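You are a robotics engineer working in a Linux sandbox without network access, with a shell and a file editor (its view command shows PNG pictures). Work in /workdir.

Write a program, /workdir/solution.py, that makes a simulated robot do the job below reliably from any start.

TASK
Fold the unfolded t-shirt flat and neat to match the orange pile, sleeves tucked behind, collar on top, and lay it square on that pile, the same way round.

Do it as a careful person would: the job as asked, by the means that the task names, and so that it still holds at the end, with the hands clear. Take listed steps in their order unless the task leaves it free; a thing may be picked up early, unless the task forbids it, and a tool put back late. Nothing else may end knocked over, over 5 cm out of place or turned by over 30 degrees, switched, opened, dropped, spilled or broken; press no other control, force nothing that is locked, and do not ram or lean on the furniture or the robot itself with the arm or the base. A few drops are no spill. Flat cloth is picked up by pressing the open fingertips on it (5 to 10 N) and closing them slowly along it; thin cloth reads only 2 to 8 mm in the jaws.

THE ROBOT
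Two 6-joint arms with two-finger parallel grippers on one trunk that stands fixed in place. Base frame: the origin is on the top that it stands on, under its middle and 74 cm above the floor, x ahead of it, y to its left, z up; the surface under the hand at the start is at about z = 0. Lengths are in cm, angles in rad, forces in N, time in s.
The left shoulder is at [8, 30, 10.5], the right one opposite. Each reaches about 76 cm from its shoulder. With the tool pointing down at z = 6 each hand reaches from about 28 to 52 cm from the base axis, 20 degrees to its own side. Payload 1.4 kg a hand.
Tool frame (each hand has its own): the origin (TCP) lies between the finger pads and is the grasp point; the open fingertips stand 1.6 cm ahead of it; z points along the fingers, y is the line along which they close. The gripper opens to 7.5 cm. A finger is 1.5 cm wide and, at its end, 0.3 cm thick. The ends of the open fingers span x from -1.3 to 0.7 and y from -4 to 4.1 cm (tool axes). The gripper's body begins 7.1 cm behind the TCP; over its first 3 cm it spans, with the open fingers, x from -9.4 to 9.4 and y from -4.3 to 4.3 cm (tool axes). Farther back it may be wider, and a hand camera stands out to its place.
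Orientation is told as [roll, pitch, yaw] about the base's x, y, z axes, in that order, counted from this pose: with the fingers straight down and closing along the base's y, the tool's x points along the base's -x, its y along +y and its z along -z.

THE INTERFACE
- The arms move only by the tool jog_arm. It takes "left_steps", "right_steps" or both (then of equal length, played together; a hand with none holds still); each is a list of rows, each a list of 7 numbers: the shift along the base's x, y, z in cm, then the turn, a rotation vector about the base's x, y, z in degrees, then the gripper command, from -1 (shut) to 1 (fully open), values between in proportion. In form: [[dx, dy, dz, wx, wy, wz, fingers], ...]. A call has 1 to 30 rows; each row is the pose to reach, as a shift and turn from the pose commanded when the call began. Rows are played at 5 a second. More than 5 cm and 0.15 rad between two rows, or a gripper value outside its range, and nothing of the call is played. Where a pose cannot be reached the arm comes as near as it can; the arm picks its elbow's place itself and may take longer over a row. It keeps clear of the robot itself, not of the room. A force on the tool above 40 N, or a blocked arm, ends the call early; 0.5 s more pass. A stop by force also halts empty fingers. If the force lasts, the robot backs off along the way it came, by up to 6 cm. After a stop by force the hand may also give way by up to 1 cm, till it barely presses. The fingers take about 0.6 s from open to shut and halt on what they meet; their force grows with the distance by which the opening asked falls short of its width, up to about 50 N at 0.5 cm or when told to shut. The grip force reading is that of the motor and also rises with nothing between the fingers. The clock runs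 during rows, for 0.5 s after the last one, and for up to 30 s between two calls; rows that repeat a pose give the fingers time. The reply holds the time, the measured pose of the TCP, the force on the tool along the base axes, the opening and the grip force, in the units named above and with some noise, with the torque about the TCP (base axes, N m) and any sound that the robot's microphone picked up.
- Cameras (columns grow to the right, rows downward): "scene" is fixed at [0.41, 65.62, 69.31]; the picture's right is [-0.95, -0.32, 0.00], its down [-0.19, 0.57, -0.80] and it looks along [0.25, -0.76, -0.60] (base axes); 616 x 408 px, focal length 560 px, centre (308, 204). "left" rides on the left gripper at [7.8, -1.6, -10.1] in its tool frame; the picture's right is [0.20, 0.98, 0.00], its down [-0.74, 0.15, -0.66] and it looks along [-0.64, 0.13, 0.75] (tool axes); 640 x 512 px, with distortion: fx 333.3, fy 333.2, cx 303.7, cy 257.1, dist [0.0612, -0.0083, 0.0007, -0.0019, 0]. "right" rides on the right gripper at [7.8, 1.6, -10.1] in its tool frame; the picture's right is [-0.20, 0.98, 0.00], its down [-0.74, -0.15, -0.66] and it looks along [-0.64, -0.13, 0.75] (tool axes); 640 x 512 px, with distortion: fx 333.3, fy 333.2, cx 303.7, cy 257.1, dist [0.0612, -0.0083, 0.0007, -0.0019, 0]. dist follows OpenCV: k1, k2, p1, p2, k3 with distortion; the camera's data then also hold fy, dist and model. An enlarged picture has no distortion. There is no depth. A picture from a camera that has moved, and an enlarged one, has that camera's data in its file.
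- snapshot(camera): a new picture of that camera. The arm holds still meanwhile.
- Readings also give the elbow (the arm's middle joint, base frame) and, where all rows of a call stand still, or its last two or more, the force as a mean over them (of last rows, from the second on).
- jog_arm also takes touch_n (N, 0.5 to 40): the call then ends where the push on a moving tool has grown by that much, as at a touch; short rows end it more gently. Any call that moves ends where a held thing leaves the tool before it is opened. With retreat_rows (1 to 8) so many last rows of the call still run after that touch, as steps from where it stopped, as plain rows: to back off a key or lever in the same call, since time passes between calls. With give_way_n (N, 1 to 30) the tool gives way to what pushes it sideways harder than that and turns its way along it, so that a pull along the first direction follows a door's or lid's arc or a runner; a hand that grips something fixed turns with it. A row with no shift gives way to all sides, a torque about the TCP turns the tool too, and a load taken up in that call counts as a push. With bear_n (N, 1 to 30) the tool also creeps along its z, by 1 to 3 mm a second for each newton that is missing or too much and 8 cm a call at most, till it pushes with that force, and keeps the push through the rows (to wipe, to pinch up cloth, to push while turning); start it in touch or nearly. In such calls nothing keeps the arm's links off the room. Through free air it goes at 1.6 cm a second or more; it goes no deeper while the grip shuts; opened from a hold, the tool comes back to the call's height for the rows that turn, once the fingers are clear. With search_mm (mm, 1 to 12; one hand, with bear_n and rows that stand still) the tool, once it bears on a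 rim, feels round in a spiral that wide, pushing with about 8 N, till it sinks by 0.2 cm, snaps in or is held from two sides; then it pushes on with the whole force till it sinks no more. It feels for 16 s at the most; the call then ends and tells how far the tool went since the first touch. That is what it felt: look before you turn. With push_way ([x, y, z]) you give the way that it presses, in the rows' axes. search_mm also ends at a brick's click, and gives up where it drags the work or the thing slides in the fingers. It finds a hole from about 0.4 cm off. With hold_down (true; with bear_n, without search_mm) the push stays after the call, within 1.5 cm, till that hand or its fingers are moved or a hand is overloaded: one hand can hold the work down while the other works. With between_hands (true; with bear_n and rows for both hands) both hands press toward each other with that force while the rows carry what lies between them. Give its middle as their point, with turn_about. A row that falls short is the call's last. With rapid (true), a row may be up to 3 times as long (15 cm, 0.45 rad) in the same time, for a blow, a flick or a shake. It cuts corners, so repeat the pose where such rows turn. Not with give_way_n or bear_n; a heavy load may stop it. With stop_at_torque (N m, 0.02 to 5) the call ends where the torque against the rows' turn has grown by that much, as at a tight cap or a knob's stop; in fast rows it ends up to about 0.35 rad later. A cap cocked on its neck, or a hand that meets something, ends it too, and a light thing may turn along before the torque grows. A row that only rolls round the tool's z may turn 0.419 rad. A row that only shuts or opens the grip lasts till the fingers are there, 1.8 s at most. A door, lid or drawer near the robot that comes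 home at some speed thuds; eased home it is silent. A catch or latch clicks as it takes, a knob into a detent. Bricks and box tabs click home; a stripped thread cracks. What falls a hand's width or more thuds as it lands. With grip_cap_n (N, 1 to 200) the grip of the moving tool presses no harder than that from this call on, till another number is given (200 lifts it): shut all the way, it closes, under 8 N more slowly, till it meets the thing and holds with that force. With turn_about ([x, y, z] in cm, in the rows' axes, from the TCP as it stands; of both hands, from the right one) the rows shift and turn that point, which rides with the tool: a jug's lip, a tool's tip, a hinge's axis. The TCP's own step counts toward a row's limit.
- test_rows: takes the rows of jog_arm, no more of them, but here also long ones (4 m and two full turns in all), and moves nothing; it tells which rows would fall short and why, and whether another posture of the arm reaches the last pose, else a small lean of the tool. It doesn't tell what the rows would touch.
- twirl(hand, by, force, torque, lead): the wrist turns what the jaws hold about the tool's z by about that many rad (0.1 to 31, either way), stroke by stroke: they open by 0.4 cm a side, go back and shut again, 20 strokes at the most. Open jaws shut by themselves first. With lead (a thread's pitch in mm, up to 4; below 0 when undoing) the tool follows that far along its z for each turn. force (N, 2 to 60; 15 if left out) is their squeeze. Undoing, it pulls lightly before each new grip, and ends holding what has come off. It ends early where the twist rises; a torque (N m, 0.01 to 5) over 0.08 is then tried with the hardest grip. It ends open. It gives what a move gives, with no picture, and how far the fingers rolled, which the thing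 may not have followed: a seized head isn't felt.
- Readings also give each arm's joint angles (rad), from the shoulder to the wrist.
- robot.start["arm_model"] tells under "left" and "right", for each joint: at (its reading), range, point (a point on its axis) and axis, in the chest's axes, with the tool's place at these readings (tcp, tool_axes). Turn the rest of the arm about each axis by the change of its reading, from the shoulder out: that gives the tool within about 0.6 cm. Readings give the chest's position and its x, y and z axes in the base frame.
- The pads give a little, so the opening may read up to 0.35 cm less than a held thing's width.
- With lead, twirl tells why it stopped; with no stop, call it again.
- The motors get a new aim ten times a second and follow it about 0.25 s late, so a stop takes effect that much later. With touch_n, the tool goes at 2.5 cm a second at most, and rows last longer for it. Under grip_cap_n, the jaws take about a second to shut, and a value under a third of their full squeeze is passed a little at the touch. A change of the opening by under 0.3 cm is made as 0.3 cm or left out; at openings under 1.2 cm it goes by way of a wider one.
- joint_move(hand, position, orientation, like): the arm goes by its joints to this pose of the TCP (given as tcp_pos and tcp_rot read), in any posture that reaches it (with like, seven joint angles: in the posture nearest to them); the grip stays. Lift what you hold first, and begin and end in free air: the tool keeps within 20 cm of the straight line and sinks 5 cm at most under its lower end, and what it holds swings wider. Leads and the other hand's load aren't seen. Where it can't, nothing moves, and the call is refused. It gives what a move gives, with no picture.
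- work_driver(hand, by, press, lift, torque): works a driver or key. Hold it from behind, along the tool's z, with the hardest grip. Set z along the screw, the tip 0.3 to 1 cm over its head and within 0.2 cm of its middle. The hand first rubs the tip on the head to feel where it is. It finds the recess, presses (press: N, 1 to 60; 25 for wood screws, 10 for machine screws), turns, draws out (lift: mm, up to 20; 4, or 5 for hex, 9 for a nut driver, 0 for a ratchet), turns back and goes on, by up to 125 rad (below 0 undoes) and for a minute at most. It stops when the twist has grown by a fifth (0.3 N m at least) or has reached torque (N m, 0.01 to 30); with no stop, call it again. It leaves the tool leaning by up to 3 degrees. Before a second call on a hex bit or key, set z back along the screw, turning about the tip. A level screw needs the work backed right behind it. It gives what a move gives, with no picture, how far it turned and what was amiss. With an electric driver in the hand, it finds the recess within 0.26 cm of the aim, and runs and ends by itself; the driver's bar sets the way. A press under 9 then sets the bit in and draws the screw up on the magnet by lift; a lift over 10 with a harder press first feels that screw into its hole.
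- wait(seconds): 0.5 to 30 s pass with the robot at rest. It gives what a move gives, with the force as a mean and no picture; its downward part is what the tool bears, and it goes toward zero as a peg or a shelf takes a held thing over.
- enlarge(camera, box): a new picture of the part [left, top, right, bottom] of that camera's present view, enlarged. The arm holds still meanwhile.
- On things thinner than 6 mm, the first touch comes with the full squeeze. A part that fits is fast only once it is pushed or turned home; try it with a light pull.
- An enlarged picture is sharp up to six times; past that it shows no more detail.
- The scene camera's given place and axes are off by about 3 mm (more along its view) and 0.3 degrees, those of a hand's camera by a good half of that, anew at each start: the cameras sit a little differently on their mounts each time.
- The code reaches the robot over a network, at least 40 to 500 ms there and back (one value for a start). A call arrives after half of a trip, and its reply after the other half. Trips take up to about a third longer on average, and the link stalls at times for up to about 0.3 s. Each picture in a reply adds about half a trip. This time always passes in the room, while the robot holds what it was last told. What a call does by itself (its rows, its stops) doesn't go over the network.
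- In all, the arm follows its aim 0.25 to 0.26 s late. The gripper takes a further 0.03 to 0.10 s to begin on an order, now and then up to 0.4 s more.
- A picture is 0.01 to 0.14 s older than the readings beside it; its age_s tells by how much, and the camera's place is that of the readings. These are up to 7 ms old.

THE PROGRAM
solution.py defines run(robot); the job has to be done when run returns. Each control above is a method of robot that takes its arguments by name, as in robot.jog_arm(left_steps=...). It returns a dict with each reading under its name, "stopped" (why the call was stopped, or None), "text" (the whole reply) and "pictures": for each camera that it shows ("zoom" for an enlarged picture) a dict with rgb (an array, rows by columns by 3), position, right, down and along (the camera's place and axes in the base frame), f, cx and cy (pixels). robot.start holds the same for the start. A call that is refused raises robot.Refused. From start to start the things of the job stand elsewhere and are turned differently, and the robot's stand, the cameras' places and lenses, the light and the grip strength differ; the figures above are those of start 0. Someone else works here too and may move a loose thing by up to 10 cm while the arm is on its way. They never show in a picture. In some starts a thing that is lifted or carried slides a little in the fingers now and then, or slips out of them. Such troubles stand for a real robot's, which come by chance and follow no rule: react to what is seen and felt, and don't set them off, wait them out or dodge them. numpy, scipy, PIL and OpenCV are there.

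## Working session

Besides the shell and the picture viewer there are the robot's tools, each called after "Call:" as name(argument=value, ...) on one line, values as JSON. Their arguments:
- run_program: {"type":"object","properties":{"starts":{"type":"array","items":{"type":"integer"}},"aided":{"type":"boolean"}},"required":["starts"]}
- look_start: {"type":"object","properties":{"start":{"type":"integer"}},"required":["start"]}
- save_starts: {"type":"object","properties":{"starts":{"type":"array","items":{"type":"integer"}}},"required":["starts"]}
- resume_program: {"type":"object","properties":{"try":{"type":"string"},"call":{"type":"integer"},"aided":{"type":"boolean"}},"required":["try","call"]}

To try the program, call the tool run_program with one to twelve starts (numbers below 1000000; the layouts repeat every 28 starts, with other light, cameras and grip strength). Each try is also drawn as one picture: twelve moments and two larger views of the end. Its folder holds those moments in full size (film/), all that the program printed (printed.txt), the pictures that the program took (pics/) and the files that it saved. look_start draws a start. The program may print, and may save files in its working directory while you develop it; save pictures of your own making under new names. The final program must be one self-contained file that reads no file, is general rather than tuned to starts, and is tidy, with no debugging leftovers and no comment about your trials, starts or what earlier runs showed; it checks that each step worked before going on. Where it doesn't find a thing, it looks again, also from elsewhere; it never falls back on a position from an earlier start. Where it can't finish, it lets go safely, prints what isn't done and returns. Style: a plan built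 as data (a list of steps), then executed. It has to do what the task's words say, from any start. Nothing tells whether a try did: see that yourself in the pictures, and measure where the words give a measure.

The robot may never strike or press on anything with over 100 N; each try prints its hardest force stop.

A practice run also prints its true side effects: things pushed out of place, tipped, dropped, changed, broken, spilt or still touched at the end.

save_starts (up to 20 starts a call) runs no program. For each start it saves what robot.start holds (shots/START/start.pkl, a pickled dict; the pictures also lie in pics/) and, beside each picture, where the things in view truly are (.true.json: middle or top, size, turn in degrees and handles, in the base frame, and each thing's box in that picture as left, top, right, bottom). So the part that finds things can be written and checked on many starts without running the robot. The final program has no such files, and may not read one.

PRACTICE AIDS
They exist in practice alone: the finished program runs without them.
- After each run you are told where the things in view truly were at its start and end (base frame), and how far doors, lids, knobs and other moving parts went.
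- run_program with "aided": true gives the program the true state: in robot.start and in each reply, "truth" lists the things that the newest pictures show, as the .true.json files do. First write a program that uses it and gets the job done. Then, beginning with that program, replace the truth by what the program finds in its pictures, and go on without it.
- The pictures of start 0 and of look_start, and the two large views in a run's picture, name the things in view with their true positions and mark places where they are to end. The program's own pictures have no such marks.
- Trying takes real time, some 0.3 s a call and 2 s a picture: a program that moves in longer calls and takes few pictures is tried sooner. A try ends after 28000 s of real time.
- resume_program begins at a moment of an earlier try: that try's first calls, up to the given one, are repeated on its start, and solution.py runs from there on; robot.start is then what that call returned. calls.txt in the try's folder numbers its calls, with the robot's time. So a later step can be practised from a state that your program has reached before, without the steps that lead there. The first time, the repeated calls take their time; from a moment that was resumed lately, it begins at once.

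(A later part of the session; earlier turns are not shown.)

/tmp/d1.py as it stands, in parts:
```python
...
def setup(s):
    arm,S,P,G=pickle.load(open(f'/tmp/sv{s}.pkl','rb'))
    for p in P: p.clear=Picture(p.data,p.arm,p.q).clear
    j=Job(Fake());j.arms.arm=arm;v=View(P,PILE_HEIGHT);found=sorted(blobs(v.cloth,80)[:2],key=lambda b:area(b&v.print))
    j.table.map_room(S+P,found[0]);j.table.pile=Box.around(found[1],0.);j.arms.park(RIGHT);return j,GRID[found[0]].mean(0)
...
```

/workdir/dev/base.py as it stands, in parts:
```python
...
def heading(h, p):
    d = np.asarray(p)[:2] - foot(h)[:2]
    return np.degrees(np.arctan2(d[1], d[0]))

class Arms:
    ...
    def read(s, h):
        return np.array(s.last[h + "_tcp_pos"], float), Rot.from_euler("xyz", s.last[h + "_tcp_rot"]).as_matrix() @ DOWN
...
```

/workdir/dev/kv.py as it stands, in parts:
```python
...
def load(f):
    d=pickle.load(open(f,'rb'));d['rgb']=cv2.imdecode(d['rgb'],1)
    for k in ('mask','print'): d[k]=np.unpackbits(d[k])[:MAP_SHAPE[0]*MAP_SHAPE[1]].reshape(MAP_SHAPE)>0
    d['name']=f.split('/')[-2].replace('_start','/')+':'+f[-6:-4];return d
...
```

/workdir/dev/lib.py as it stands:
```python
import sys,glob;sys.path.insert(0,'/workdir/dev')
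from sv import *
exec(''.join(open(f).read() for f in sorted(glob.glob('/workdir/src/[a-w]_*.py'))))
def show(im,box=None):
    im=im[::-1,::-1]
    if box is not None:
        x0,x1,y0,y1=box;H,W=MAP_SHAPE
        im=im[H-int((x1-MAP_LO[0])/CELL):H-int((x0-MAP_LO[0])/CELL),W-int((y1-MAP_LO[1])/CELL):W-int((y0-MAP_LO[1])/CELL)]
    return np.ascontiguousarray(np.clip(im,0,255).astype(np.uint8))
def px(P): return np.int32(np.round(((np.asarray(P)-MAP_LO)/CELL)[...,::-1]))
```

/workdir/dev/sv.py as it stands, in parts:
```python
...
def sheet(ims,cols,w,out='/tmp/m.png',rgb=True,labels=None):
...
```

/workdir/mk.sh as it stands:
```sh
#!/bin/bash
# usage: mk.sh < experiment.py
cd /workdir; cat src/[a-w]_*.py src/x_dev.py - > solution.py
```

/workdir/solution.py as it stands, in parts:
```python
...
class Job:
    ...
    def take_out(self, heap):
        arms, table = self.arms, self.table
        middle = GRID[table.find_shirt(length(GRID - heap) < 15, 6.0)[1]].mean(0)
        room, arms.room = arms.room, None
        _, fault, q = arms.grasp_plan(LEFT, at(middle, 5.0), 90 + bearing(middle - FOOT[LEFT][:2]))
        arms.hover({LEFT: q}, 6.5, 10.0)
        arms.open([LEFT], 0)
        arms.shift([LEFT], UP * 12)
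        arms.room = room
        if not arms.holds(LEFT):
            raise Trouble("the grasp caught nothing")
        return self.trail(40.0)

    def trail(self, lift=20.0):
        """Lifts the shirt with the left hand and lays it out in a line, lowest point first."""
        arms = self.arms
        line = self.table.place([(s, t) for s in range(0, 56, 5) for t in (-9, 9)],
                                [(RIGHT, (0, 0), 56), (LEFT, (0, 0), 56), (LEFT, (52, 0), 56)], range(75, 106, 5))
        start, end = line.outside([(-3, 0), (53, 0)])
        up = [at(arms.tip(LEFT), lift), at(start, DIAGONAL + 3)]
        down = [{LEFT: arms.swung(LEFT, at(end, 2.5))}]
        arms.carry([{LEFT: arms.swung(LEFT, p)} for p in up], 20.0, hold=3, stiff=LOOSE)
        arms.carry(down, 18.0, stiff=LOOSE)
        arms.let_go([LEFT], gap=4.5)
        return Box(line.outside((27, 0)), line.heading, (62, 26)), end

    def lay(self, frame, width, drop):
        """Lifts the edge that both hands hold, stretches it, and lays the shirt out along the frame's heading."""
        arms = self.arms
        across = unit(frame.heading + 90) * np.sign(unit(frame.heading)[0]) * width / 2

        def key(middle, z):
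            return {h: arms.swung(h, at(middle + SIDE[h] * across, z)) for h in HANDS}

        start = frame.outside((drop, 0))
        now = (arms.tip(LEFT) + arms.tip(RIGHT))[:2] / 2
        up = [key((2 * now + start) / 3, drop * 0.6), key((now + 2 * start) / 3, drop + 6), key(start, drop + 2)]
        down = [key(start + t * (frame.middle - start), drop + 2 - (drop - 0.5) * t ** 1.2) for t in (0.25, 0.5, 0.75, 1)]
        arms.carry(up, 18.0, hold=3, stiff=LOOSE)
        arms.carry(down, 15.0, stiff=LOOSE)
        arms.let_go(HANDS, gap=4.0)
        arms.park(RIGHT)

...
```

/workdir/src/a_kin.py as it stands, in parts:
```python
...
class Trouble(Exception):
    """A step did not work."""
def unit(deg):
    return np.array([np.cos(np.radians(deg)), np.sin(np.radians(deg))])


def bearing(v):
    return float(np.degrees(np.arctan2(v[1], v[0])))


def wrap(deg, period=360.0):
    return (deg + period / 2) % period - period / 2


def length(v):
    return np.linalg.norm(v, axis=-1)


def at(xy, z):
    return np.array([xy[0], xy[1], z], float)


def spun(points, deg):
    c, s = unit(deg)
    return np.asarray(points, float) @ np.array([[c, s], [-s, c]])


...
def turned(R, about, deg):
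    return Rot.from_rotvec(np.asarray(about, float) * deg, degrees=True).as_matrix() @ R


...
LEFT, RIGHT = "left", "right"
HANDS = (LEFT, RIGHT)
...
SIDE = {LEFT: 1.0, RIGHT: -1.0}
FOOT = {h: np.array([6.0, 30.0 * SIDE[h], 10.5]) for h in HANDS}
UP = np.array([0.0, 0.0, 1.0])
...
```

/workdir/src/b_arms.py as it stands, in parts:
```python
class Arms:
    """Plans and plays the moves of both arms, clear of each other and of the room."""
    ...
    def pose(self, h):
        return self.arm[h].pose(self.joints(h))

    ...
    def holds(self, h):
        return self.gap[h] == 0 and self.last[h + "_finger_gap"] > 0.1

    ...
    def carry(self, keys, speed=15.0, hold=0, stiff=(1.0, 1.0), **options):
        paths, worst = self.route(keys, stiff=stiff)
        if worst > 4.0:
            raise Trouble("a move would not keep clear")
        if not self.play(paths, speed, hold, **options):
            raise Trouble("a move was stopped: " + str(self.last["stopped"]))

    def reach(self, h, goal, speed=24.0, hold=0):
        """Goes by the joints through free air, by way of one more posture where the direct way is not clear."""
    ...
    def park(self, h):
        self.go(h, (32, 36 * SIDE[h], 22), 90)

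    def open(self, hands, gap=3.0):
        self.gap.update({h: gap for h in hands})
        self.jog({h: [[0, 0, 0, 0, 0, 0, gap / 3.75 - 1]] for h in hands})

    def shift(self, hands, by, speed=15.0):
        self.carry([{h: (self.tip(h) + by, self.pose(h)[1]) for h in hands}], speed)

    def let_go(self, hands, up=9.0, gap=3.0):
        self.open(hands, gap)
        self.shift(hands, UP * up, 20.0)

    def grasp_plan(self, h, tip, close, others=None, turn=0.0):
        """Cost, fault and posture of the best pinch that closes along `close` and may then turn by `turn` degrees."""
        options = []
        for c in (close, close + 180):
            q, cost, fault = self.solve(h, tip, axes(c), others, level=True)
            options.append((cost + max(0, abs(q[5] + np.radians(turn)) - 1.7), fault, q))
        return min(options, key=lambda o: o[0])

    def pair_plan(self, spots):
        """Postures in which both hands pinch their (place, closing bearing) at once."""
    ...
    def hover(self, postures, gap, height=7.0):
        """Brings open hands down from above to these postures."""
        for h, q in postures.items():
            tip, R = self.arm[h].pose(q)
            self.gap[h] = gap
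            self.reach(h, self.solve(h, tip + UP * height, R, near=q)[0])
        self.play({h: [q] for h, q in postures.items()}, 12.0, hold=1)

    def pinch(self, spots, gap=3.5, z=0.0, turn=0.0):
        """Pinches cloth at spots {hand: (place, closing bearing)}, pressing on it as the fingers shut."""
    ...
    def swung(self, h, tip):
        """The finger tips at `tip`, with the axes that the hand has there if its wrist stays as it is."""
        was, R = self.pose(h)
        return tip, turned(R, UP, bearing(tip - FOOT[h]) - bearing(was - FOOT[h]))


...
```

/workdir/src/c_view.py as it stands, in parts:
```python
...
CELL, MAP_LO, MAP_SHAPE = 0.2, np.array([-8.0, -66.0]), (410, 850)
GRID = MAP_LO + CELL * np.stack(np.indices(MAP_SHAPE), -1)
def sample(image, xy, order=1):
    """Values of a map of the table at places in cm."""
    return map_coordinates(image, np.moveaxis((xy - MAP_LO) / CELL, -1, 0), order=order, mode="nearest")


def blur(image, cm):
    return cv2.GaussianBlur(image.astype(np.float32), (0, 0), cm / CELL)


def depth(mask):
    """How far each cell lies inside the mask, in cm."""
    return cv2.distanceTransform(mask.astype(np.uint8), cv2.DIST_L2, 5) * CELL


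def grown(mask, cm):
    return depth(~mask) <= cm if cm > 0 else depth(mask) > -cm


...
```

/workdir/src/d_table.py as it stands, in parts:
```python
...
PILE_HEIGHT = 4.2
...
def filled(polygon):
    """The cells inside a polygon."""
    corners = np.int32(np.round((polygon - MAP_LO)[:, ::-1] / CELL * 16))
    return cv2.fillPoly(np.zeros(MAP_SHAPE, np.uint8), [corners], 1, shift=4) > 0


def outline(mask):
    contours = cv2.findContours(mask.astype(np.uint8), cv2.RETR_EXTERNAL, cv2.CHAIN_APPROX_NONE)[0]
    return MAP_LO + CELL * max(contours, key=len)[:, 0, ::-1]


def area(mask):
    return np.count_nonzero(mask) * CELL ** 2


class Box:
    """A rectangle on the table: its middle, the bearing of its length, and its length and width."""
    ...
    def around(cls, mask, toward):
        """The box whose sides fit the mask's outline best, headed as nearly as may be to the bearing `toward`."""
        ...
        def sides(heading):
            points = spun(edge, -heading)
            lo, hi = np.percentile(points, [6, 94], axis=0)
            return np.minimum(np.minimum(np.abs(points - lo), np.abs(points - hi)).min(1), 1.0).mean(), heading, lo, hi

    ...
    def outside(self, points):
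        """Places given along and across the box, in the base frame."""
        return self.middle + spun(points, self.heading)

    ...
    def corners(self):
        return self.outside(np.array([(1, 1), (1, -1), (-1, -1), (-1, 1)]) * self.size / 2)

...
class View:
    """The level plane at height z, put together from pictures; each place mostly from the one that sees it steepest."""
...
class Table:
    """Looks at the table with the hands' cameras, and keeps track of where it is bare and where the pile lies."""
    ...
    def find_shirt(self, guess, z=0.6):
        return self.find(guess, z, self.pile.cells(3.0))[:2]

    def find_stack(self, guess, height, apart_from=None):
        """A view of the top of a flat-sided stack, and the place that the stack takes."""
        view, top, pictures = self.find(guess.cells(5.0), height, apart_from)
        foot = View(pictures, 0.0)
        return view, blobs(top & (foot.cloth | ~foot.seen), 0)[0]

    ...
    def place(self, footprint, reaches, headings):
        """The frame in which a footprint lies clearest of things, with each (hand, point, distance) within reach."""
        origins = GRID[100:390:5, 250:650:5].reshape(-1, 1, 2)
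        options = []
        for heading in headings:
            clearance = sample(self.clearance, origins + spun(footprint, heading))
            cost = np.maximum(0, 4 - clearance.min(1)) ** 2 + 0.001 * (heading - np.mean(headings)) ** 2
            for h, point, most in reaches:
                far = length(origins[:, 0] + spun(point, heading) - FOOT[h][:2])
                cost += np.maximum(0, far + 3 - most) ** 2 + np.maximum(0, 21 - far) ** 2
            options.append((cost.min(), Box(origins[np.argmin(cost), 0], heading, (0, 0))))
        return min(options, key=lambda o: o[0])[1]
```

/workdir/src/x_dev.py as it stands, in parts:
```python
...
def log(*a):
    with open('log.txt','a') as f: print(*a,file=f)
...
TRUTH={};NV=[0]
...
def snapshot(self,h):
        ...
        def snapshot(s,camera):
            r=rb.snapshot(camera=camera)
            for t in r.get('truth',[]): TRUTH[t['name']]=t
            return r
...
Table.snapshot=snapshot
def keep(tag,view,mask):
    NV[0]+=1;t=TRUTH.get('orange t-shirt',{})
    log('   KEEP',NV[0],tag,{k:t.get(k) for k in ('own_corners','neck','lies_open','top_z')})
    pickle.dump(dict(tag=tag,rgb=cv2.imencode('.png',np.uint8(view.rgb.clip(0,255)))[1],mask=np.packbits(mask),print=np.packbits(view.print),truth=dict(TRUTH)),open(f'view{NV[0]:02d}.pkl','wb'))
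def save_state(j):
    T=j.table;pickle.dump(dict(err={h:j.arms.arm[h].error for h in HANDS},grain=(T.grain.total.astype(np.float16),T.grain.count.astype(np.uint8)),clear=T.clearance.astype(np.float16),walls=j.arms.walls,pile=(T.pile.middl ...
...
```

View /tmp/m.png

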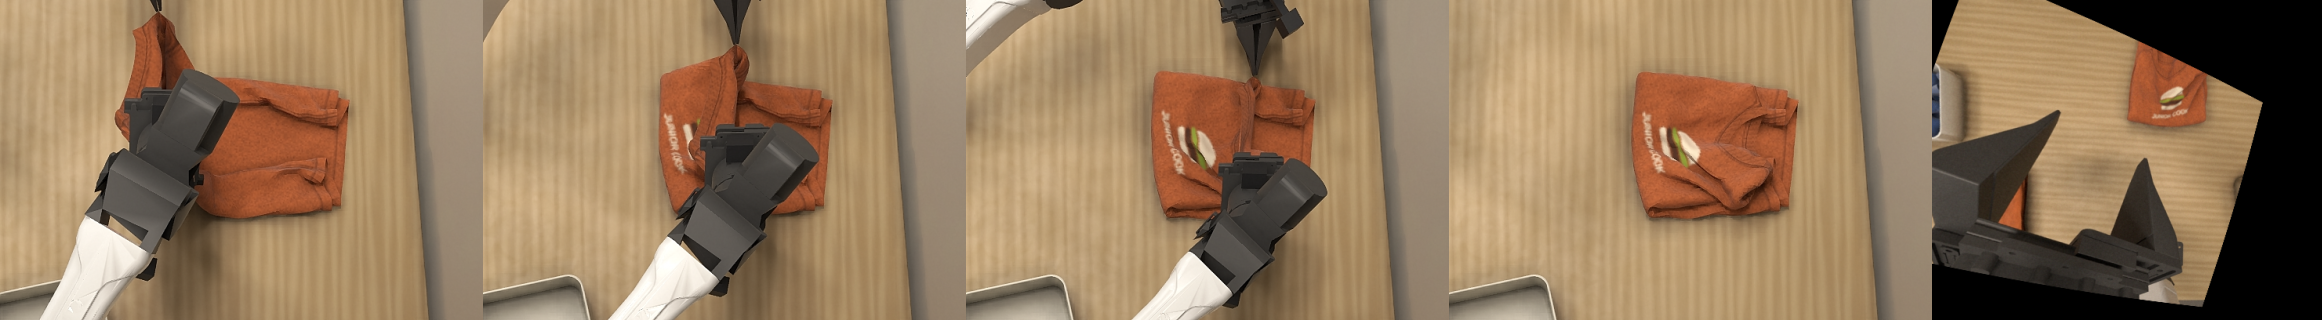

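```bash
cd /workdir; cat > src/e_shirt.py <<'E'


# ------------------------------------------------------------------------------------------------ the shirt

# Half of the flat shirt's outline, along it from the collar and across it: neck, shoulder, sleeve, armpit and hem.
HALF = np.array([(1.5, 0), (1.1, 2.8), (0, 5.0), (4.5, 12.7), (10.0, 23.8), (17.3, 21.0), (16.5, 16.0), (42.5, 16.0),
                 (42.5, 0)])
PATTERN = np.r_[HALF, HALF[::-1] * [1, -1]]
LENGTH = 42.5
DIAGONAL = 51.0                             # from a corner of the hem to the tip of the far sleeve
SHOULDER = np.array([5.4, 14.5])            # where a hand holds the top edge
PRINT = np.array([15.0, 0.0])
INSET = 1.2                                 # how far inside an edge it is pinched


def edge_points(first, last):
    """Points along the pattern's outline between two of its corners, on both sides, and their inward normals."""
    points, normals = [], []
    for a, b in zip(HALF[first:last], HALF[first + 1:last + 1]):
        n = int(length(b - a)) + 1
        points += [a + (b - a) * (i + 0.5) / n for i in range(n)]
        normals += [unit(bearing(b - a) - 90)] * n
    return tuple(np.array([v, np.array(v) * [1, -1]]) for v in (points, normals))


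NECK, SHOULDERS, SLEEVES, SIDES, HEM = (edge_points(*ends) for ends in ((0, 2), (2, 3), (3, 6), (6, 7), (7, 8)))


class Shirt:
    """The shirt's silhouette, and the place where the pattern of the flat shirt fits it best, if told `near` a frame."""

    def __init__(self, view, mask, near=None):
        self.view, self.mask, self.edge = view, mask, outline(mask)
        self.inset = blur(depth(mask) - depth(~mask), 0.2)
        inward = self.inward(self.edge[::4])
        poses = np.concatenate([np.c_[self.edge[::4], inward + turn] for turn in range(-40, 41, 8)])
        poses[:, :2] -= HALF[0, 0] * unit(poses[:, 2]).T
        if near:
            strays = length(poses[:, :2] - near.middle) / 12 + np.abs(wrap(poses[:, 2] - near.heading)) / 30
            poses = poses[np.argsort(strays)[:80]]
        rng = np.random.default_rng(0)
        for keep, spread in ((30, 0.8), (10, 0.5), (5, 0.3), (3, 0.15)):
            poses = poses[np.argsort(-self.likeness(poses))[:keep]]
            poses = np.r_[poses, poses.repeat(60, 0) + rng.standard_normal((60 * keep, 3)) * [1, 1, 4] * spread]
        best = poses[np.argmax(self.likeness(poses))]
        self.frame = Box(best[:2], wrap(best[2]), (0, 0))
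        self.neck, self.shoulders, self.sleeves, self.sides, self.hem = (
            self.matches(part, best[None], 1.0)[0] for part in (NECK, SHOULDERS, SLEEVES, SIDES, HEM))
        self.face_up = area(view.print & mask & (length(GRID - self.frame.outside(PRINT)) < 9)) > 4
        self.is_open = area(mask) > 800 and min(self.neck) > 0.7 and min(self.shoulders) > 0.5

    def inward(self, points):
        slope = [sample(self.inset, points + d) - sample(self.inset, points - d) for d in 1.5 * np.eye(2)]
        return np.degrees(np.arctan2(slope[1], slope[0]))

    def matches(self, part, poses, slack):
        """How well a part of the pattern's outline lies on the silhouette's, for each pose and either side."""
        c, s = unit(poses[:, 2])
        turn = np.array([[c, s], [-s, c]]).transpose(2, 0, 1)[:, None]
        on, within = (sample(self.inset, poses[:, None, None, :2] + p @ turn) for p in (part[0], part[0] + 1.5 * part[1]))
        return (np.exp(-0.5 * (on / slack) ** 2) * np.clip(within - on, 0, 1)).mean(2)

    def likeness(self, poses):
        weights = ((NECK, 1.5, 0.5), (SHOULDERS, 1.0, 0.7), (SLEEVES, 1.0, 1.0), (SIDES, 1.0, 1.0))
        return sum(weight * self.matches(part, poses, slack).mean(1) for part, weight, slack in weights)

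    def grip(self, place, inward, inset=INSET):
        """Where, and closing which way, to pinch the edge that lies near a place of the pattern."""
        line = self.frame.outside(place + np.arange(-4, 4, 0.2)[:, None] * unit(inward))
        return line[np.argmin(np.abs(sample(self.inset, line) - inset))], self.frame.heading + inward

    def tip(self, point, inset=1.5):
        """Where, and closing which way, to pinch a tip of the silhouette."""
        cells = GRID[self.mask]
        inward = bearing(cells[length(cells - point) < 4.0].mean(0) - point)
        return point + inset * unit(inward), inward

    def farthest(self, origin):
        return self.edge[np.argmax(length(self.edge - origin))]

    def nearest(self, place):
        return self.edge[np.argmin(length(self.edge - self.frame.outside(place)))]

    def span(self, level, axis=0):
        """Where the silhouette begins and ends on a line across the shirt or, with axis 1, along it."""
        steps = np.arange(-30, 55, 0.1)
        lines = np.stack(np.broadcast_arrays(level + np.array([[-1.0], [0.0], [1.0]]), steps)[::1 - 2 * axis], -1)
        inside = sample(self.inset, self.frame.outside(lines)).mean(0) > 0
        if not inside.any():
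            raise Trouble("the shirt does not have its shape")
        return steps[inside][[0, -1]]
E
cat > src/f_job.py <<'E'


# ------------------------------------------------------------------------------------------------ the job

LOOSE = (1.0, 0.05)                         # a hand from which cloth hangs may spin freely
WIDTH = 18.9                                # of a folded shirt
CUFF, SKIRT = 13.6, 37.0                    # how far below the collar the sleeves and the sides are taken to fold them in
NAPE = 6.8                                  # how far from the middle the collar end is taken
PACK_HEIGHT = 2.5


class Job:
    def __init__(self, robot):
        self.arms = Arms(robot)
        self.table = Table(self.arms)
        self.where = self.shirt = self.held_at = self.pack = None

    def look(self, z=0.6, near=None):
        self.shirt = Shirt(*self.table.find_shirt(self.where, z), near)
        self.where = grown(self.shirt.mask, 2.0)
        return self.shirt

    def look_again(self, z=0.6):
        return self.look(z, self.shirt.frame)

    def survey(self):
        self.where = length(GRID - self.table.survey()) < 15

    def find_pile(self):
        self.table.find_pile()

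    def take_out(self):
        arms = self.arms
        middle = GRID[self.look(6.0).mask].mean(0)
        room, arms.room = arms.room, None
        _, fault, q = arms.grasp_plan(LEFT, at(middle, 5.0), 90 + bearing(middle - FOOT[LEFT][:2]))
        arms.hover({LEFT: q}, 6.5, 10.0)
        arms.open([LEFT], 0)
        arms.shift([LEFT], UP * 12)
        arms.room = room
        if not arms.holds(LEFT):
            raise Trouble("the grasp caught nothing")
        self.trail(40.0)

    def trail(self, lift=20.0):
        """Lifts the shirt with the left hand and lays it out in a line, lowest point first."""
        arms = self.arms
        line = self.table.place([(s, t) for s in range(0, 56, 5) for t in (-9, 9)],
                                [([RIGHT], (0, 0), 56), ([LEFT], (0, 0), 56), ([LEFT], (52, 0), 56)], range(75, 106, 5))
        start, self.held_at = line.outside([(-3, 0), (53, 0)])
        self.where = Box(line.outside((27, 0)), line.heading, (62, 26)).cells()
        up = [at(arms.tip(LEFT), lift), at(start, DIAGONAL + 3)]
        down = [{LEFT: arms.swung(LEFT, at(self.held_at, 2.5))}]
        arms.carry([{LEFT: arms.swung(LEFT, p)} for p in up], 20.0, hold=3, stiff=LOOSE)
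        arms.carry(down, 18.0, stiff=LOOSE)
        arms.let_go([LEFT], gap=4.5)

    def trail_from(self, point):
        self.arms.pinch({LEFT: self.shirt.tip(point)}, 4.0)
        self.trail()

    def ends(self):
        """The end of the trailed shirt that hung lowest, and the other one."""
        lowest = self.shirt.farthest(self.held_at)
        return lowest, self.shirt.farthest(lowest)

    def draw_out(self):
        """Hangs the shirt from its lowest point until it lies stretched from a sleeve to a corner of the hem."""
        self.look()
        for enough in (47, 47, 45, 43, 43):
            self.trail_from(self.ends()[0])
            self.look()
            if length(np.subtract(*self.ends())) > enough:
                return
        raise Trouble("the shirt stays bunched")

    def lay(self, frame, width, drop):
        """Lifts the edge that both hands hold, stretches it, and lays the shirt out along the frame's heading."""
        arms = self.arms
        across = unit(frame.heading + 90) * np.sign(unit(frame.heading)[0]) * width / 2

        def key(middle, z):
            return {h: arms.swung(h, at(middle + SIDE[h] * across, z)) for h in HANDS}

        start = frame.outside((drop, 0))
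        now = (arms.tip(LEFT) + arms.tip(RIGHT))[:2] / 2
        up = [key((2 * now + start) / 3, drop * 0.6), key((now + 2 * start) / 3, drop + 6), key(start, drop + 2)]
        down = [key(start + t * (frame.middle - start), drop + 2 - (drop - 0.5) * t ** 1.2) for t in (0.25, 0.5, 0.75, 1)]
        arms.carry(up, 18.0, hold=3, stiff=LOOSE)
        arms.carry(down, 15.0, stiff=LOOSE)
        arms.let_go(HANDS, gap=4.0)
        arms.park(RIGHT)

    def shoulder_spots(self):
        return {h: self.shirt.grip(SHOULDER * [1, SIDE[h]], -SIDE[h] * 27) for h in HANDS}

    def spread(self):
        """Lays the shirt down by its two ends, which opens its top part; again by other ends if that lies face up."""
        for _ in range(3):
            spots = {h: self.shirt.tip(p) for h, p in zip((RIGHT, LEFT), sorted(self.ends(), key=lambda p: p[1]))}
            frame = self.table.place([(0, -27), (0, 0), (0, 27), (15, -18), (15, 18), (29, -12), (29, 0), (29, 12)],
                                     [([RIGHT], (1, 24), 56), ([LEFT], (1, -24), 56), ([LEFT], (28, -8), 56),
                                      ([RIGHT], (28, 8), 56)], range(165, 196, 5))
            self.arms.pinch(spots, 4.0)
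            self.where = Box(frame.outside((13, 0)), frame.heading, (38, 58)).cells()
            self.lay(frame, length(spots[LEFT][0] - spots[RIGHT][0]), 30.0)
            shirt = self.look()
            if not shirt.is_open:
                raise Trouble("the shirt did not fall open")
            if not shirt.face_up and self.arms.pair_plan(self.shoulder_spots())[1] < 0.5:
                return
            side = -1 if shirt.face_up else 1
            if shirt.sides[(1 - side) // 2] > 0.4:
                self.trail_from(shirt.farthest(shirt.frame.outside(HALF[4] * [1, -side])))
            else:
                self.trail_from(shirt.nearest(HALF[4] * [1, -side]))
                self.look()
                self.trail_from(self.ends()[0])
            self.look()
        raise Trouble("the shirt does not come to lie face down")

    def lay_flat(self):
        """Holds the shirt up by its shoulders and lays it face down, with the collar toward the robot."""
        held = SHOULDER[0] + INSET
        frame = self.table.place(np.concatenate([part[0].reshape(-1, 2)[::3] for part in (NECK, SLEEVES, SIDES, HEM)]),
                                 [([RIGHT], (3, -NAPE), 58), ([LEFT], (3, NAPE), 58), ([LEFT], SHOULDER, 58),
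                                  ([RIGHT], (LENGTH, -SHOULDER[1]), 70), ([RIGHT], (30, -NAPE), 67),
                                  (HANDS, (SKIRT, 15), 59), (HANDS, (SKIRT, -15), 59)], range(-25, 26, 5))
        for _ in range(3):
            spots = self.shoulder_spots()
            self.arms.pinch(spots, 3.2)
            self.where = grown(filled(frame.outside(PATTERN)), 2.0)
            self.lay(Box(frame.outside((held, 0)), frame.heading, (0, 0)), 2 * SHOULDER[1] - 0.5, LENGTH - held)
            shirt = self.look(near=frame)
            if shirt.face_up or not shirt.is_open:
                break
            if area(filled(shirt.frame.outside(PATTERN)) & ~grown(shirt.mask, 2.0)) < 25:
                return
        raise Trouble("the shirt does not lie flat")

    def flip(self, start, end, rise, height):
        """Pinches an edge, turns it over like a page, and lets go of it at `end`."""
        arms, way = self.arms, bearing(end - start)
        h = min(HANDS, key=lambda h: max(length(p - FOOT[h][:2]) for p in (start, end)) + 8 * (h == RIGHT))
        if h == RIGHT:
            arms.park(LEFT)
        arms.pinch({h: (start, way)}, 3.0)
        R, keys = arms.pose(h)[1], []
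        for angle in np.linspace(0, np.pi, 7)[1:]:
            t = (1 - np.cos(angle)) / 2
            z = 0.5 + (height - 0.5) * t + rise * length(end - start) / 2 * np.sin(angle)
            keys.append({h: (at(start + t * (end - start), z), turned(R, at(unit(way + 90), 0), 40 * t))})
        arms.carry(keys, 10.0, hold=1)
        arms.open([h], 3.5)
        tip, R = arms.pose(h)
        arms.carry([{h: (tip + at(unit(way) * ahead, up), R)} for ahead, up in ((2, 2), (3, 8))])
        if h == RIGHT:
            arms.park(RIGHT)

    def fold_side(self, side, first):
        """Folds one sleeve and then the side below it onto the back."""
        flaps = []
        for level in (CUFF, SKIRT):
            far, near = np.sort(side * self.shirt.span(level))
            fold = far + WIDTH if not first else WIDTH / 2 + (far + near) / 2 * (level == SKIRT)
            flaps.append((level, 2 * fold - (near - INSET) - far))
        for (level, landing), rise, height in zip(flaps, (0.55, 0.8), (1.5 if first else 2.5, 1.5)):
            far, near = np.sort(side * self.shirt.span(level))
            self.flip(*self.shirt.frame.outside([(level, side * (near - INSET)), (level, side * (far + landing))]),
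                      rise, height)
            self.look_again()
E
python3 - <<'E'
import re
p='/workdir/src/d_table.py';s=open(p).read()
s=s.replace('''with each (hand, point, distance) within reach."""''','''with each (hands, point, distance) within reach."""''')
s=s.replace('''            for h, point, most in reaches:
                far = length(origins[:, 0] + spun(point, heading) - FOOT[h][:2])
''','''            for hands, point, most in reaches:
                far = np.min([length(origins[:, 0] + spun(point, heading) - FOOT[h][:2]) for h in hands], 0)
''')
open(p,'w').write(s)
E
cat > /tmp/d2.py <<'E'
import sys;sys.path.insert(0,'/tmp')
from d1 import *
import d1
ims=[];labs=[]
class Vw:pass
def fake(j,poly,near=None):
    v=Vw();v.print=np.zeros(MAP_SHAPE,bool);j.shirt=Shirt(v,filled(poly),near);return j.shirt
for s in map(int,sys.argv[1:]):
    j,heap=setup(s);a=j.arms;T=j.table;F=[]
    arm,S,P,G=pickle.load(open(f'/tmp/sv{s}.pkl','rb'));im=View(P,0).rgb.copy();im[(T.clearance<0)]*=.6
    _p=T.place
    T.place=lambda *k:(lambda f:(F.append(f),f)[1])(_p(*k))
    try:
        f=T.place([(0, -27), (0, 0), (0, 27), (15, -18), (15, 18), (29, -12), (29, 0), (29, 12)],[([RIGHT], (1, 24), 56), ([LEFT], (1, -24), 56), ([LEFT], (28, -8), 56),([RIGHT], (28, 8), 56)], range(165, 196, 5))
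        for sg in (-1,1):
            hd=f.heading+180+sg*48;mid=(HALF[4]*[1,-sg]+HALF[7]*[1,sg])/2;o=f.middle-spun(mid,hd)
            fake(j,Box(o,hd,(0,0)).outside(PATTERN));sp=j.shoulder_spots();print(s,'diag',sg,{h:v[0].round() for h,v in sp.items()},round(a.pair_plan(sp)[1],1))
        cv2.polylines(im,[px(Box(o,hd,(0,0)).outside(PATTERN[[0,2,4,5,7,13,15]]))],True,(0,0,255))
        j.look=lambda z=0,near=None:fake(j,F[-1].outside(PATTERN),near)
        j.lay_flat();print('   flat',F[-1].middle,F[-1].heading)
        j.fold_side(1,True);j.fold_side(-1,True)
    except Trouble as e: print('  TROUBLE',e)
    cv2.polylines(im,[px(F[-1].outside(PATTERN))],True,(0,255,255))
    ims.append(show(im,(0,73,-30,85)));labs.append(str(s))
sheet(ims,4,400,labels=labs)
E
time python3 /tmp/d2.py 0 1 2 3 4 5 6 7 8 9 10 11 2>&1 | sed 's/array//g' | cut -c1-200
```

```text
0 diag -1 {'left': ([50., 46.]), 'right': ([26., 31.])} 0.0
0 diag 1 {'left': ([25., 26.]), 'right': ([43.,  4.])} 0.0
   route 2.0 {'left': (([34., 41.,  2.]), ([ 0.2,  0.3,  1.8,  1.2, -0. , -1.2])), 'right': (([29., 13.,  2.]), ([ 1.1,  1. ,  0.7,  1.4, -0.3, -1.7]))}
   flat [25. 28.] -10
1 diag -1 {'left': ([51., 38.]), 'right': ([29., 21.])} 0.0
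1 diag 1 {'left': ([28., 16.]), 'right': ([47., -5.])} 0.0
   flat [21. 31.] -15
2 diag -1 {'left': ([44., 29.]), 'right': ([23., 11.])} 0.0
2 diag 1 {'left': ([23.,  5.]), 'right': ([ 44., -13.])} 0.0
   flat [22. 19.] -15
3 diag -1 {'left': ([51., 44.]), 'right': ([27., 29.])} 0.0
3 diag 1 {'left': ([26., 24.]), 'right': ([44.,  2.])} 0.0
   flat [24. 27.] -10
4 diag -1 {'left': ([51., 45.]), 'right': ([27., 30.])} 0.0
4 diag 1 {'left': ([26., 25.]), 'right': ([44.,  3.])} 0.0
   flat [24. 28.] -10
5 diag -1 {'left': ([45., 29.]), 'right': ([24., 11.])} 0.0
5 diag 1 {'left': ([24.,  5.]), 'right': ([ 45., -13.])} 0.0
   flat [21. 18.] -25
6 diag -1 {'left': ([51., 45.]), 'right': ([27., 30.])} 0.0
6 diag 1 {'left': ([26., 25.]), 'right': ([44.,  3.])} 0.0
   flat [24. 28.] -10
7 diag -1 {'left': ([48., 34.]), 'right': ([27., 16.])} 0.0
7 diag 1 {'left': ([27., 10.]), 'right': ([48., -8.])} 0.0
   flat [22. 27.] -25
8 diag -1 {'left': ([51., 45.]), 'right': ([27., 30.])} 0.0
8 diag 1 {'left': ([26., 25.]), 'right': ([44.,  3.])} 0.0
   flat [24. 28.] -10
9 diag -1 {'left': ([50., 37.]), 'right': ([28., 20.])} 0.0
9 diag 1 {'left': ([27., 15.]), 'right': ([46., -6.])} 0.0
   flat [22. 30.] -20
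10 diag -1 {'left': ([51., 43.]), 'right': ([26., 31.])} 0.0
10 diag 1 {'left': ([25., 25.]), 'right': ([40.,  2.])} 0.0
   flat [24. 28.] -10
11 diag -1 {'left': ([51., 44.]), 'right': ([27., 29.])} 0.0
11 diag 1 {'left': ([26., 24.]), 'right': ([44.,  2.])} 0.0
   flat [24. 28.] -10
real	1m44.348s
user	1m24.069s
sys	0m3.792s
```

View /tmp/m.png

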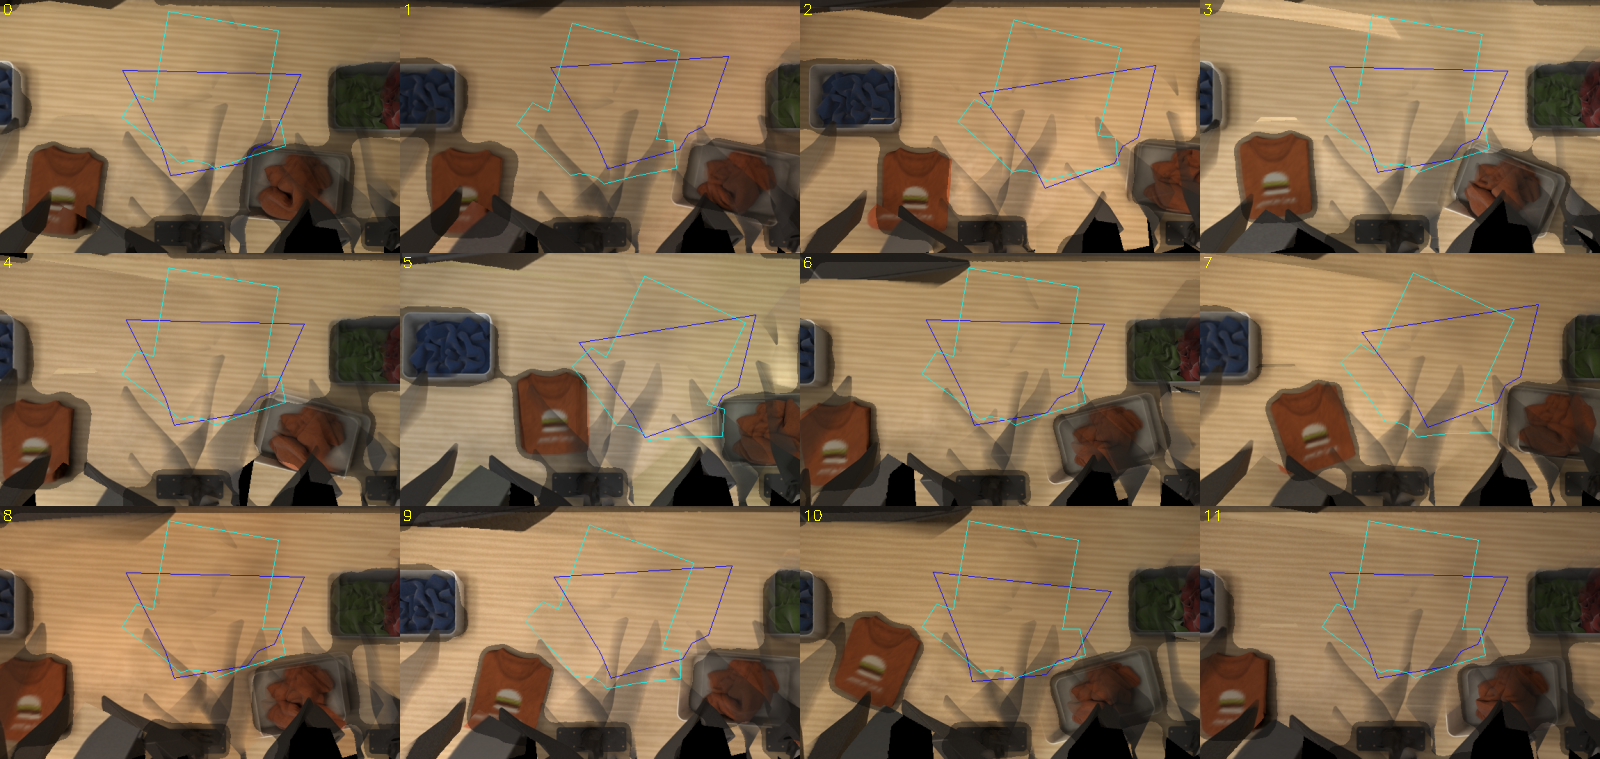

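```bash
cd /workdir; sed -n '/^def run/,$p' runs/033_start27/solution.py; grep -v "^t=\|>>" runs/033_start27/log.txt | cut -c1-200 | tail -5; ls runs/033_start27/pics; python3 - <<'E'
import cv2,numpy as np,glob
I=[cv2.imread(f) for f in sorted(glob.glob('/workdir/runs/033_start27/pics/*_zoom.png'))]
cv2.imwrite('/tmp/m.png',np.hstack([cv2.resize(i,(int(i.shape[1]*300/i.shape[0]),300),interpolation=cv2.INTER_AREA) for i in I]))
E
```

```text
def run(robot):
    a=resumed(robot)
    a.pinch(L_,[39.5,22.5],50,gap=4.5,z=.5)
    R=a.pose(L_)[1];truth(a,L_)
    a.carry([{L_:(A(40,27,3),R)},{L_:(A(42,38,3),R)},{L_:(A(40,48,3),R)},{L_:(A(36,55,6),R)}],speed=10)
    truth(a,L_)
    a.carry([{L_:(A(30,60,10),R)},{L_:(A(22,66,10),R)}],speed=8)
    truth(a,L_)
    a.carry([{L_:(A(14,72,9),R)},{L_:(A(8.3,77,6),R)}],speed=8)
    truth(a,L_)
    a.let_go([L_])
    overhead(a,[20,68],18)
   shirt {'own_corners': [[54.1, 11.6, 0.2], [52.2, 27.7, 1.4], [45.2, 22.6, 1.4], [42.7, 10.7, 0.7]], 'neck': [59.1, 17.4, 0.2], 'lies_open': 0.27, 'top_z': 4.7}
   shirt {'own_corners': [[46.2, 39.3, 0.2], [48.8, 57.1, 0.8], [40.6, 55.0, 2.2], [35.1, 43.2, 0.4]], 'neck': [52.7, 45.0, 0.2], 'lies_open': 0.29, 'top_z': 7.4}
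   shirt {'own_corners': [[34.5, 53.9, 0.2], [33.2, 72.1, 2.5], [26.0, 67.5, 6.4], [22.8, 57.0, 1.0]], 'neck': [38.6, 61.4, 0.2], 'lies_open': 0.27, 'top_z': 11.9}
   shirt {'own_corners': [[24.1, 63.1, 4.6], [20.6, 82.0, 2.1], [12.6, 78.3, 5.2], [10.2, 64.7, 4.8]], 'neck': [26.3, 71.3, 4.3], 'lies_open': 0.31, 'top_z': 8.2}
   shirt {'own_corners': [[24.0, 63.1, 4.6], [21.0, 82.3, 1.5], [12.8, 78.3, 5.3], [10.2, 64.8, 4.8]], 'neck': [26.4, 71.2, 4.3], 'lies_open': 0.3, 'top_z': 8.3}
203_scene.json
203_scene.png
208_left.json
208_left.png
211_left.json
211_left.png
213_left.json
213_left.png
215_left.json
215_left.png
221_left.json
221_left.pngTraceback (most recent call last):
  File "<stdin>", line 3, in <module>
    return _nx.concatenate(arrs, 1, dtype=dtype, casting=casting)
           ~~~~~~~~~~~~~~~^^^^^^^^^^^^^^^^^^^^^^^^^^^^^^^^^^^^^^^
ValueError: need at least one array to concatenate
```

View /tmp/m.png

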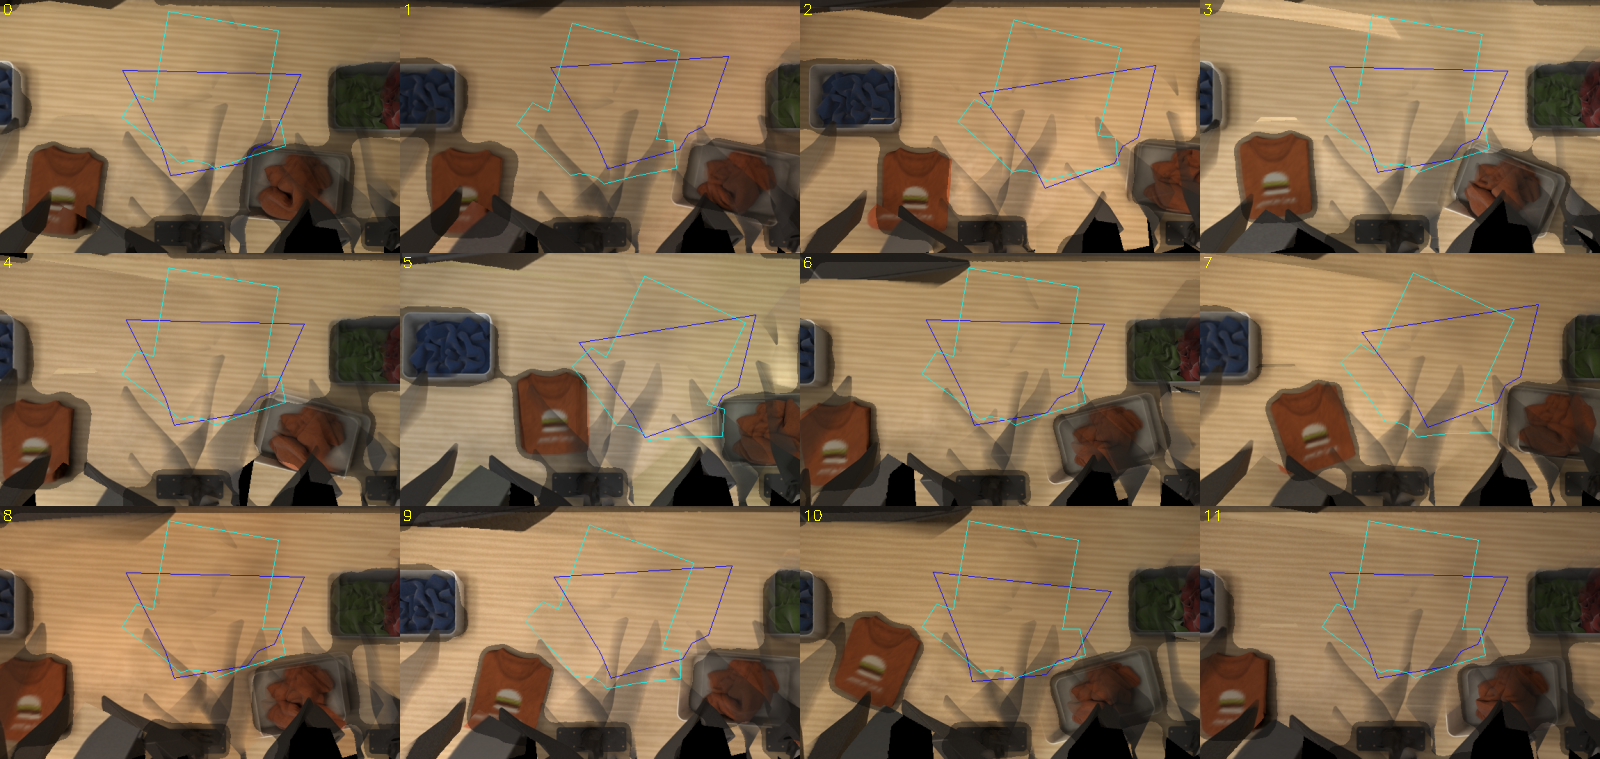

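```bash
cd /workdir; cat >> src/f_job.py <<'E'

    def fold_left(self):
        self.fold_side(1, True)

    def fold_right(self):
        self.fold_side(-1, False)
        spans = np.array([self.shirt.span(level) for level in range(8, 38, 3)])
        if np.abs(spans[:, 1] - spans[:, 0] - WIDTH).max() > 3.5:
            raise Trouble("the sides did not stay folded in")

    def hem_ahead(self, strip):
        """How far along the strip its hem lies, as the hands see it while they hold the collar above it."""
        view = View([self.table.snapshot(h) for h in HANDS], 1.2)
        self.shirt.view = view
        steps = np.arange(10, 50, CELL)
        lines = strip.outside(np.stack(np.broadcast_arrays(steps, np.arange(-7, 7.5)[:, None]), -1))
        cloth, bare = (sample(m, lines, 0) for m in (view.orange, view.seen & ~view.orange))
        ends = [steps[np.flatnonzero(e)[-1]] for e in cloth[:, :-8] & bare[:, 1:-7] & bare[:, 8:] if e.any()]
        if len(ends) < 3:
            raise Trouble("the hem is not in sight")
        return float(np.median(ends))

    def fold_in_half(self):
        """Carries the collar end over to the hem with both hands. Lifting it draws the hem nearer."""
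        arms, shirt = self.arms, self.shirt
        box = Box.around(shirt.mask, shirt.frame.heading)
        strip = shirt.frame = Box(box.outside((box.inside(shirt.frame.middle)[0], 0)), box.heading, (0, 0))
        held = np.mean([shirt.span(SIDE[h] * NAPE, 1)[0] for h in HANDS]) + 1.6
        arms.pinch({h: (strip.outside((held, SIDE[h] * NAPE)), strip.heading) for h in HANDS}, 3.6)
        was = {h: arms.pose(h)[1] for h in HANDS}

        def key(ahead, z, tilt=0.0):
            return {h: (at(strip.outside((ahead, SIDE[h] * (NAPE + 0.3))), z),
                        turned(was[h], at(unit(strip.heading + 90), 0), tilt)) for h in HANDS}

        arms.carry([key(held + s, z) for s, z in ((0, 3), (2, 12), (5, 20), (12, 18), (18, 12))], 10.0, hold=2)
        end = self.hem_ahead(strip) - held + 0.5
        arms.carry([key(end - 1.5, 7, 15), key(end, 3.2, 25)], 8.0, hold=1)
        arms.open(HANDS, 3.6)
        arms.carry([key(end + 2, 5, 25), key(end + 3, 12, 10)])
        arms.park(RIGHT)
        self.pack = Box(strip.outside((end + held - 11, 0)), strip.heading, (22, WIDTH))

    def find_pack(self):
        view, mask = self.table.find_stack(self.pack, PACK_HEIGHT, self.table.pile.cells(3.0))
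        self.pack, self.where = Box.around(mask, self.pack.heading), grown(mask, 2.0)
        return view, mask

    def stack(self):
        """Draws the folded shirt onto the pile by a corner of its fold, which leads the way."""
        arms = self.arms
        self.table.find_pile()
        self.find_pack()
        pack, pile = self.pack, self.table.pile
        corner = (pack.size / 2 - 2.2) * [-1, 1]
        start, goal, turn = pack.outside(corner), pile.outside(corner), wrap(pile.heading - pack.heading)
        swing = bearing(goal - FOOT[LEFT][:2]) - bearing(start - FOOT[LEFT][:2])
        arms.pinch({LEFT: (start, pack.heading + 50)}, 4.5, 0.5, turn - swing)
        R, bend, keys = arms.pose(LEFT)[1], pile.outside(-1.6 * corner), []
        for t in np.linspace(0, 1, 12)[1:]:
            point = (1 - t) ** 3 * start + 3 * t * (1 - t) * bend + t ** 3 * goal
            off_pile = length(np.maximum(np.abs(pile.inside(point)) - pile.size / 2, 0))
            z = min(np.interp(off_pile, [1, 11], [10, 3]), 6 + 0.45 * length(goal - point))
            keys.append({LEFT: (at(point, z), turned(R, UP, turn * min(1, 2 * t)))})
        arms.carry(keys, 9.0, hold=1)
        arms.let_go([LEFT], gap=4.5)
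E
sed -i 's/(HANDS, (SKIRT, -15), 59)\], range(-25, 26, 5))/(HANDS, (SKIRT, -15), 59)], range(-35, 16, 5))/' src/f_job.py
cat >> src/x_dev.py <<'E'
STEP=['']
_look=Job.look
def look(self,z=0.6,near=None):
    s=_look(self,z,near);keep(STEP[0],s.view,s.mask,s.frame)
    log('   fit',s.frame.middle.round(1),round(s.frame.heading),*[np.round(x,2) for x in (s.neck,s.shoulders,s.sleeves,s.sides,s.hem)],'up',s.face_up,'open',s.is_open,round(area(s.mask)))
    return s
Job.look=look
_hem=Job.hem_ahead
def hem_ahead(self,strip):
    try: r=_hem(self,strip);log('   hem',r)
    finally: keep('hem',self.shirt.view,strip.cells(0)|(length(GRID-strip.outside((22,0)))<2),strip)
    return r
Job.hem_ahead=hem_ahead
_fp=Job.find_pack
def find_pack(self):
    r=_fp(self);keep('pack',*r,box=self.pack);log('   pack',self.pack.middle.round(1),self.pack.heading,self.pack.size.round(1));return r
Job.find_pack=find_pack
def final(j):
    p=j.table.pile;v,m=j.table.find_stack(p,PILE_HEIGHT+1.5);keep('final',v,m,box=p);log('   pile',p.middle.round(1),p.heading,p.size.round(1),TRUTH.get('folded orange t-shirt'))
NCALL=[0]
def steps(j,names):
    try:
        for n in names:
            STEP[0]=n;log('STEP',n,j.arms.last['time']);getattr(j,n)() if n!='final' else final(j)
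            if n=='find_pile': save_state(j)
    except Trouble as e:
        print('TROUBLE',n,e);log('TROUBLE',traceback.format_exc());return False
    return True
E
python3 - <<'E'
p='/workdir/src/x_dev.py';s=open(p).read()
s=s.replace("def keep(tag,view,mask):","def keep(tag,view,mask,frame=None,box=None):")
s=s.replace("truth=dict(TRUTH)),","truth=dict(TRUTH),lines=([(frame.outside(PATTERN),(0,255,255))] if frame else [])+([(box.corners()[[0,1,2,3,0]],(0,255,255))] if box else [])),")
open(p,'w').write(s)
E
cat > /tmp/e3.py <<'E'
def run(robot):
    j=Job(robot)
    if not steps(j,['survey','take_out','find_pile']): return
    for i in range(2):
        if steps(j,['draw_out','spread','lay_flat']): break
        j.arms.let_go(HANDS);j.arms.park(RIGHT)
    else: return
    steps(j,['fold_left','fold_right','fold_in_half','stack','final'])
E
./mk.sh < /tmp/e3.py
cat > /tmp/d3.py <<'E'
import sys;sys.path.insert(0,'/tmp')
from d1 import *
import d1
class Vw:pass
def fake(j,poly,near=None):
    v=Vw();v.print=np.zeros(MAP_SHAPE,bool);j.shirt=Shirt(v,filled(poly),near);return j.shirt
for s in map(int,sys.argv[1:]):
    j,heap=setup(s);a=j.arms;T=j.table;F=[]
    _p=T.place
    T.place=lambda *k:(lambda f:(F.append(f),f)[1])(_p(*k))
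    try:
        f=T.place([(0, -27), (0, 0), (0, 27), (15, -18), (15, 18), (29, -12), (29, 0), (29, 12)],[([RIGHT], (1, 24), 56), ([LEFT], (1, -24), 56), ([LEFT], (28, -8), 56),([RIGHT], (28, 8), 56)], range(165, 196, 5))
        sg=-1;hd=f.heading+180+sg*48;mid=(HALF[4]*[1,-sg]+HALF[7]*[1,sg])/2;o=f.middle-spun(mid,hd)
        fake(j,Box(o,hd,(0,0)).outside(PATTERN))
        j.look=lambda z=0,near=None:fake(j,F[-1].outside(PATTERN),near)
        j.lay_flat();print(s,'flat',F[-1].middle,F[-1].heading)
        fake(j,F[-1].outside(PATTERN.clip([-9,-9.5],[99,9.5])),F[-1]);j.hem_ahead=lambda s:31.
        j.fold_in_half();print('  half ok');T.find_pile=j.find_pack=lambda:None;j.stack()
    except Trouble as e: print('  TROUBLE',e)
E
time python3 /tmp/d3.py 0 1 2 4 5 7 10 2>&1 | sed 's/array//g' | cut -c1-200
```

```text
   route 2.0 {'left': (([34., 41.,  2.]), ([ 0.3,  0.2,  2. ,  0.9, -0.1, -0.5])), 'right': (([29., 13.,  2.]), ([ 1.1,  0.7,  1.2,  0.8, -0.1, -0.3]))}
0 flat [25. 28.] -10
  half ok
1 flat [21. 31.] -15
  half ok
2 flat [22. 19.] -15
  half ok
4 flat [24. 28.] -10
  half ok
5 flat [21. 20.] -35
  half ok
7 flat [22. 27.] -25
  half ok
10 flat [24. 28.] -10
  half ok
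real	1m15.946s
user	0m44.632s
sys	0m1.582s
```

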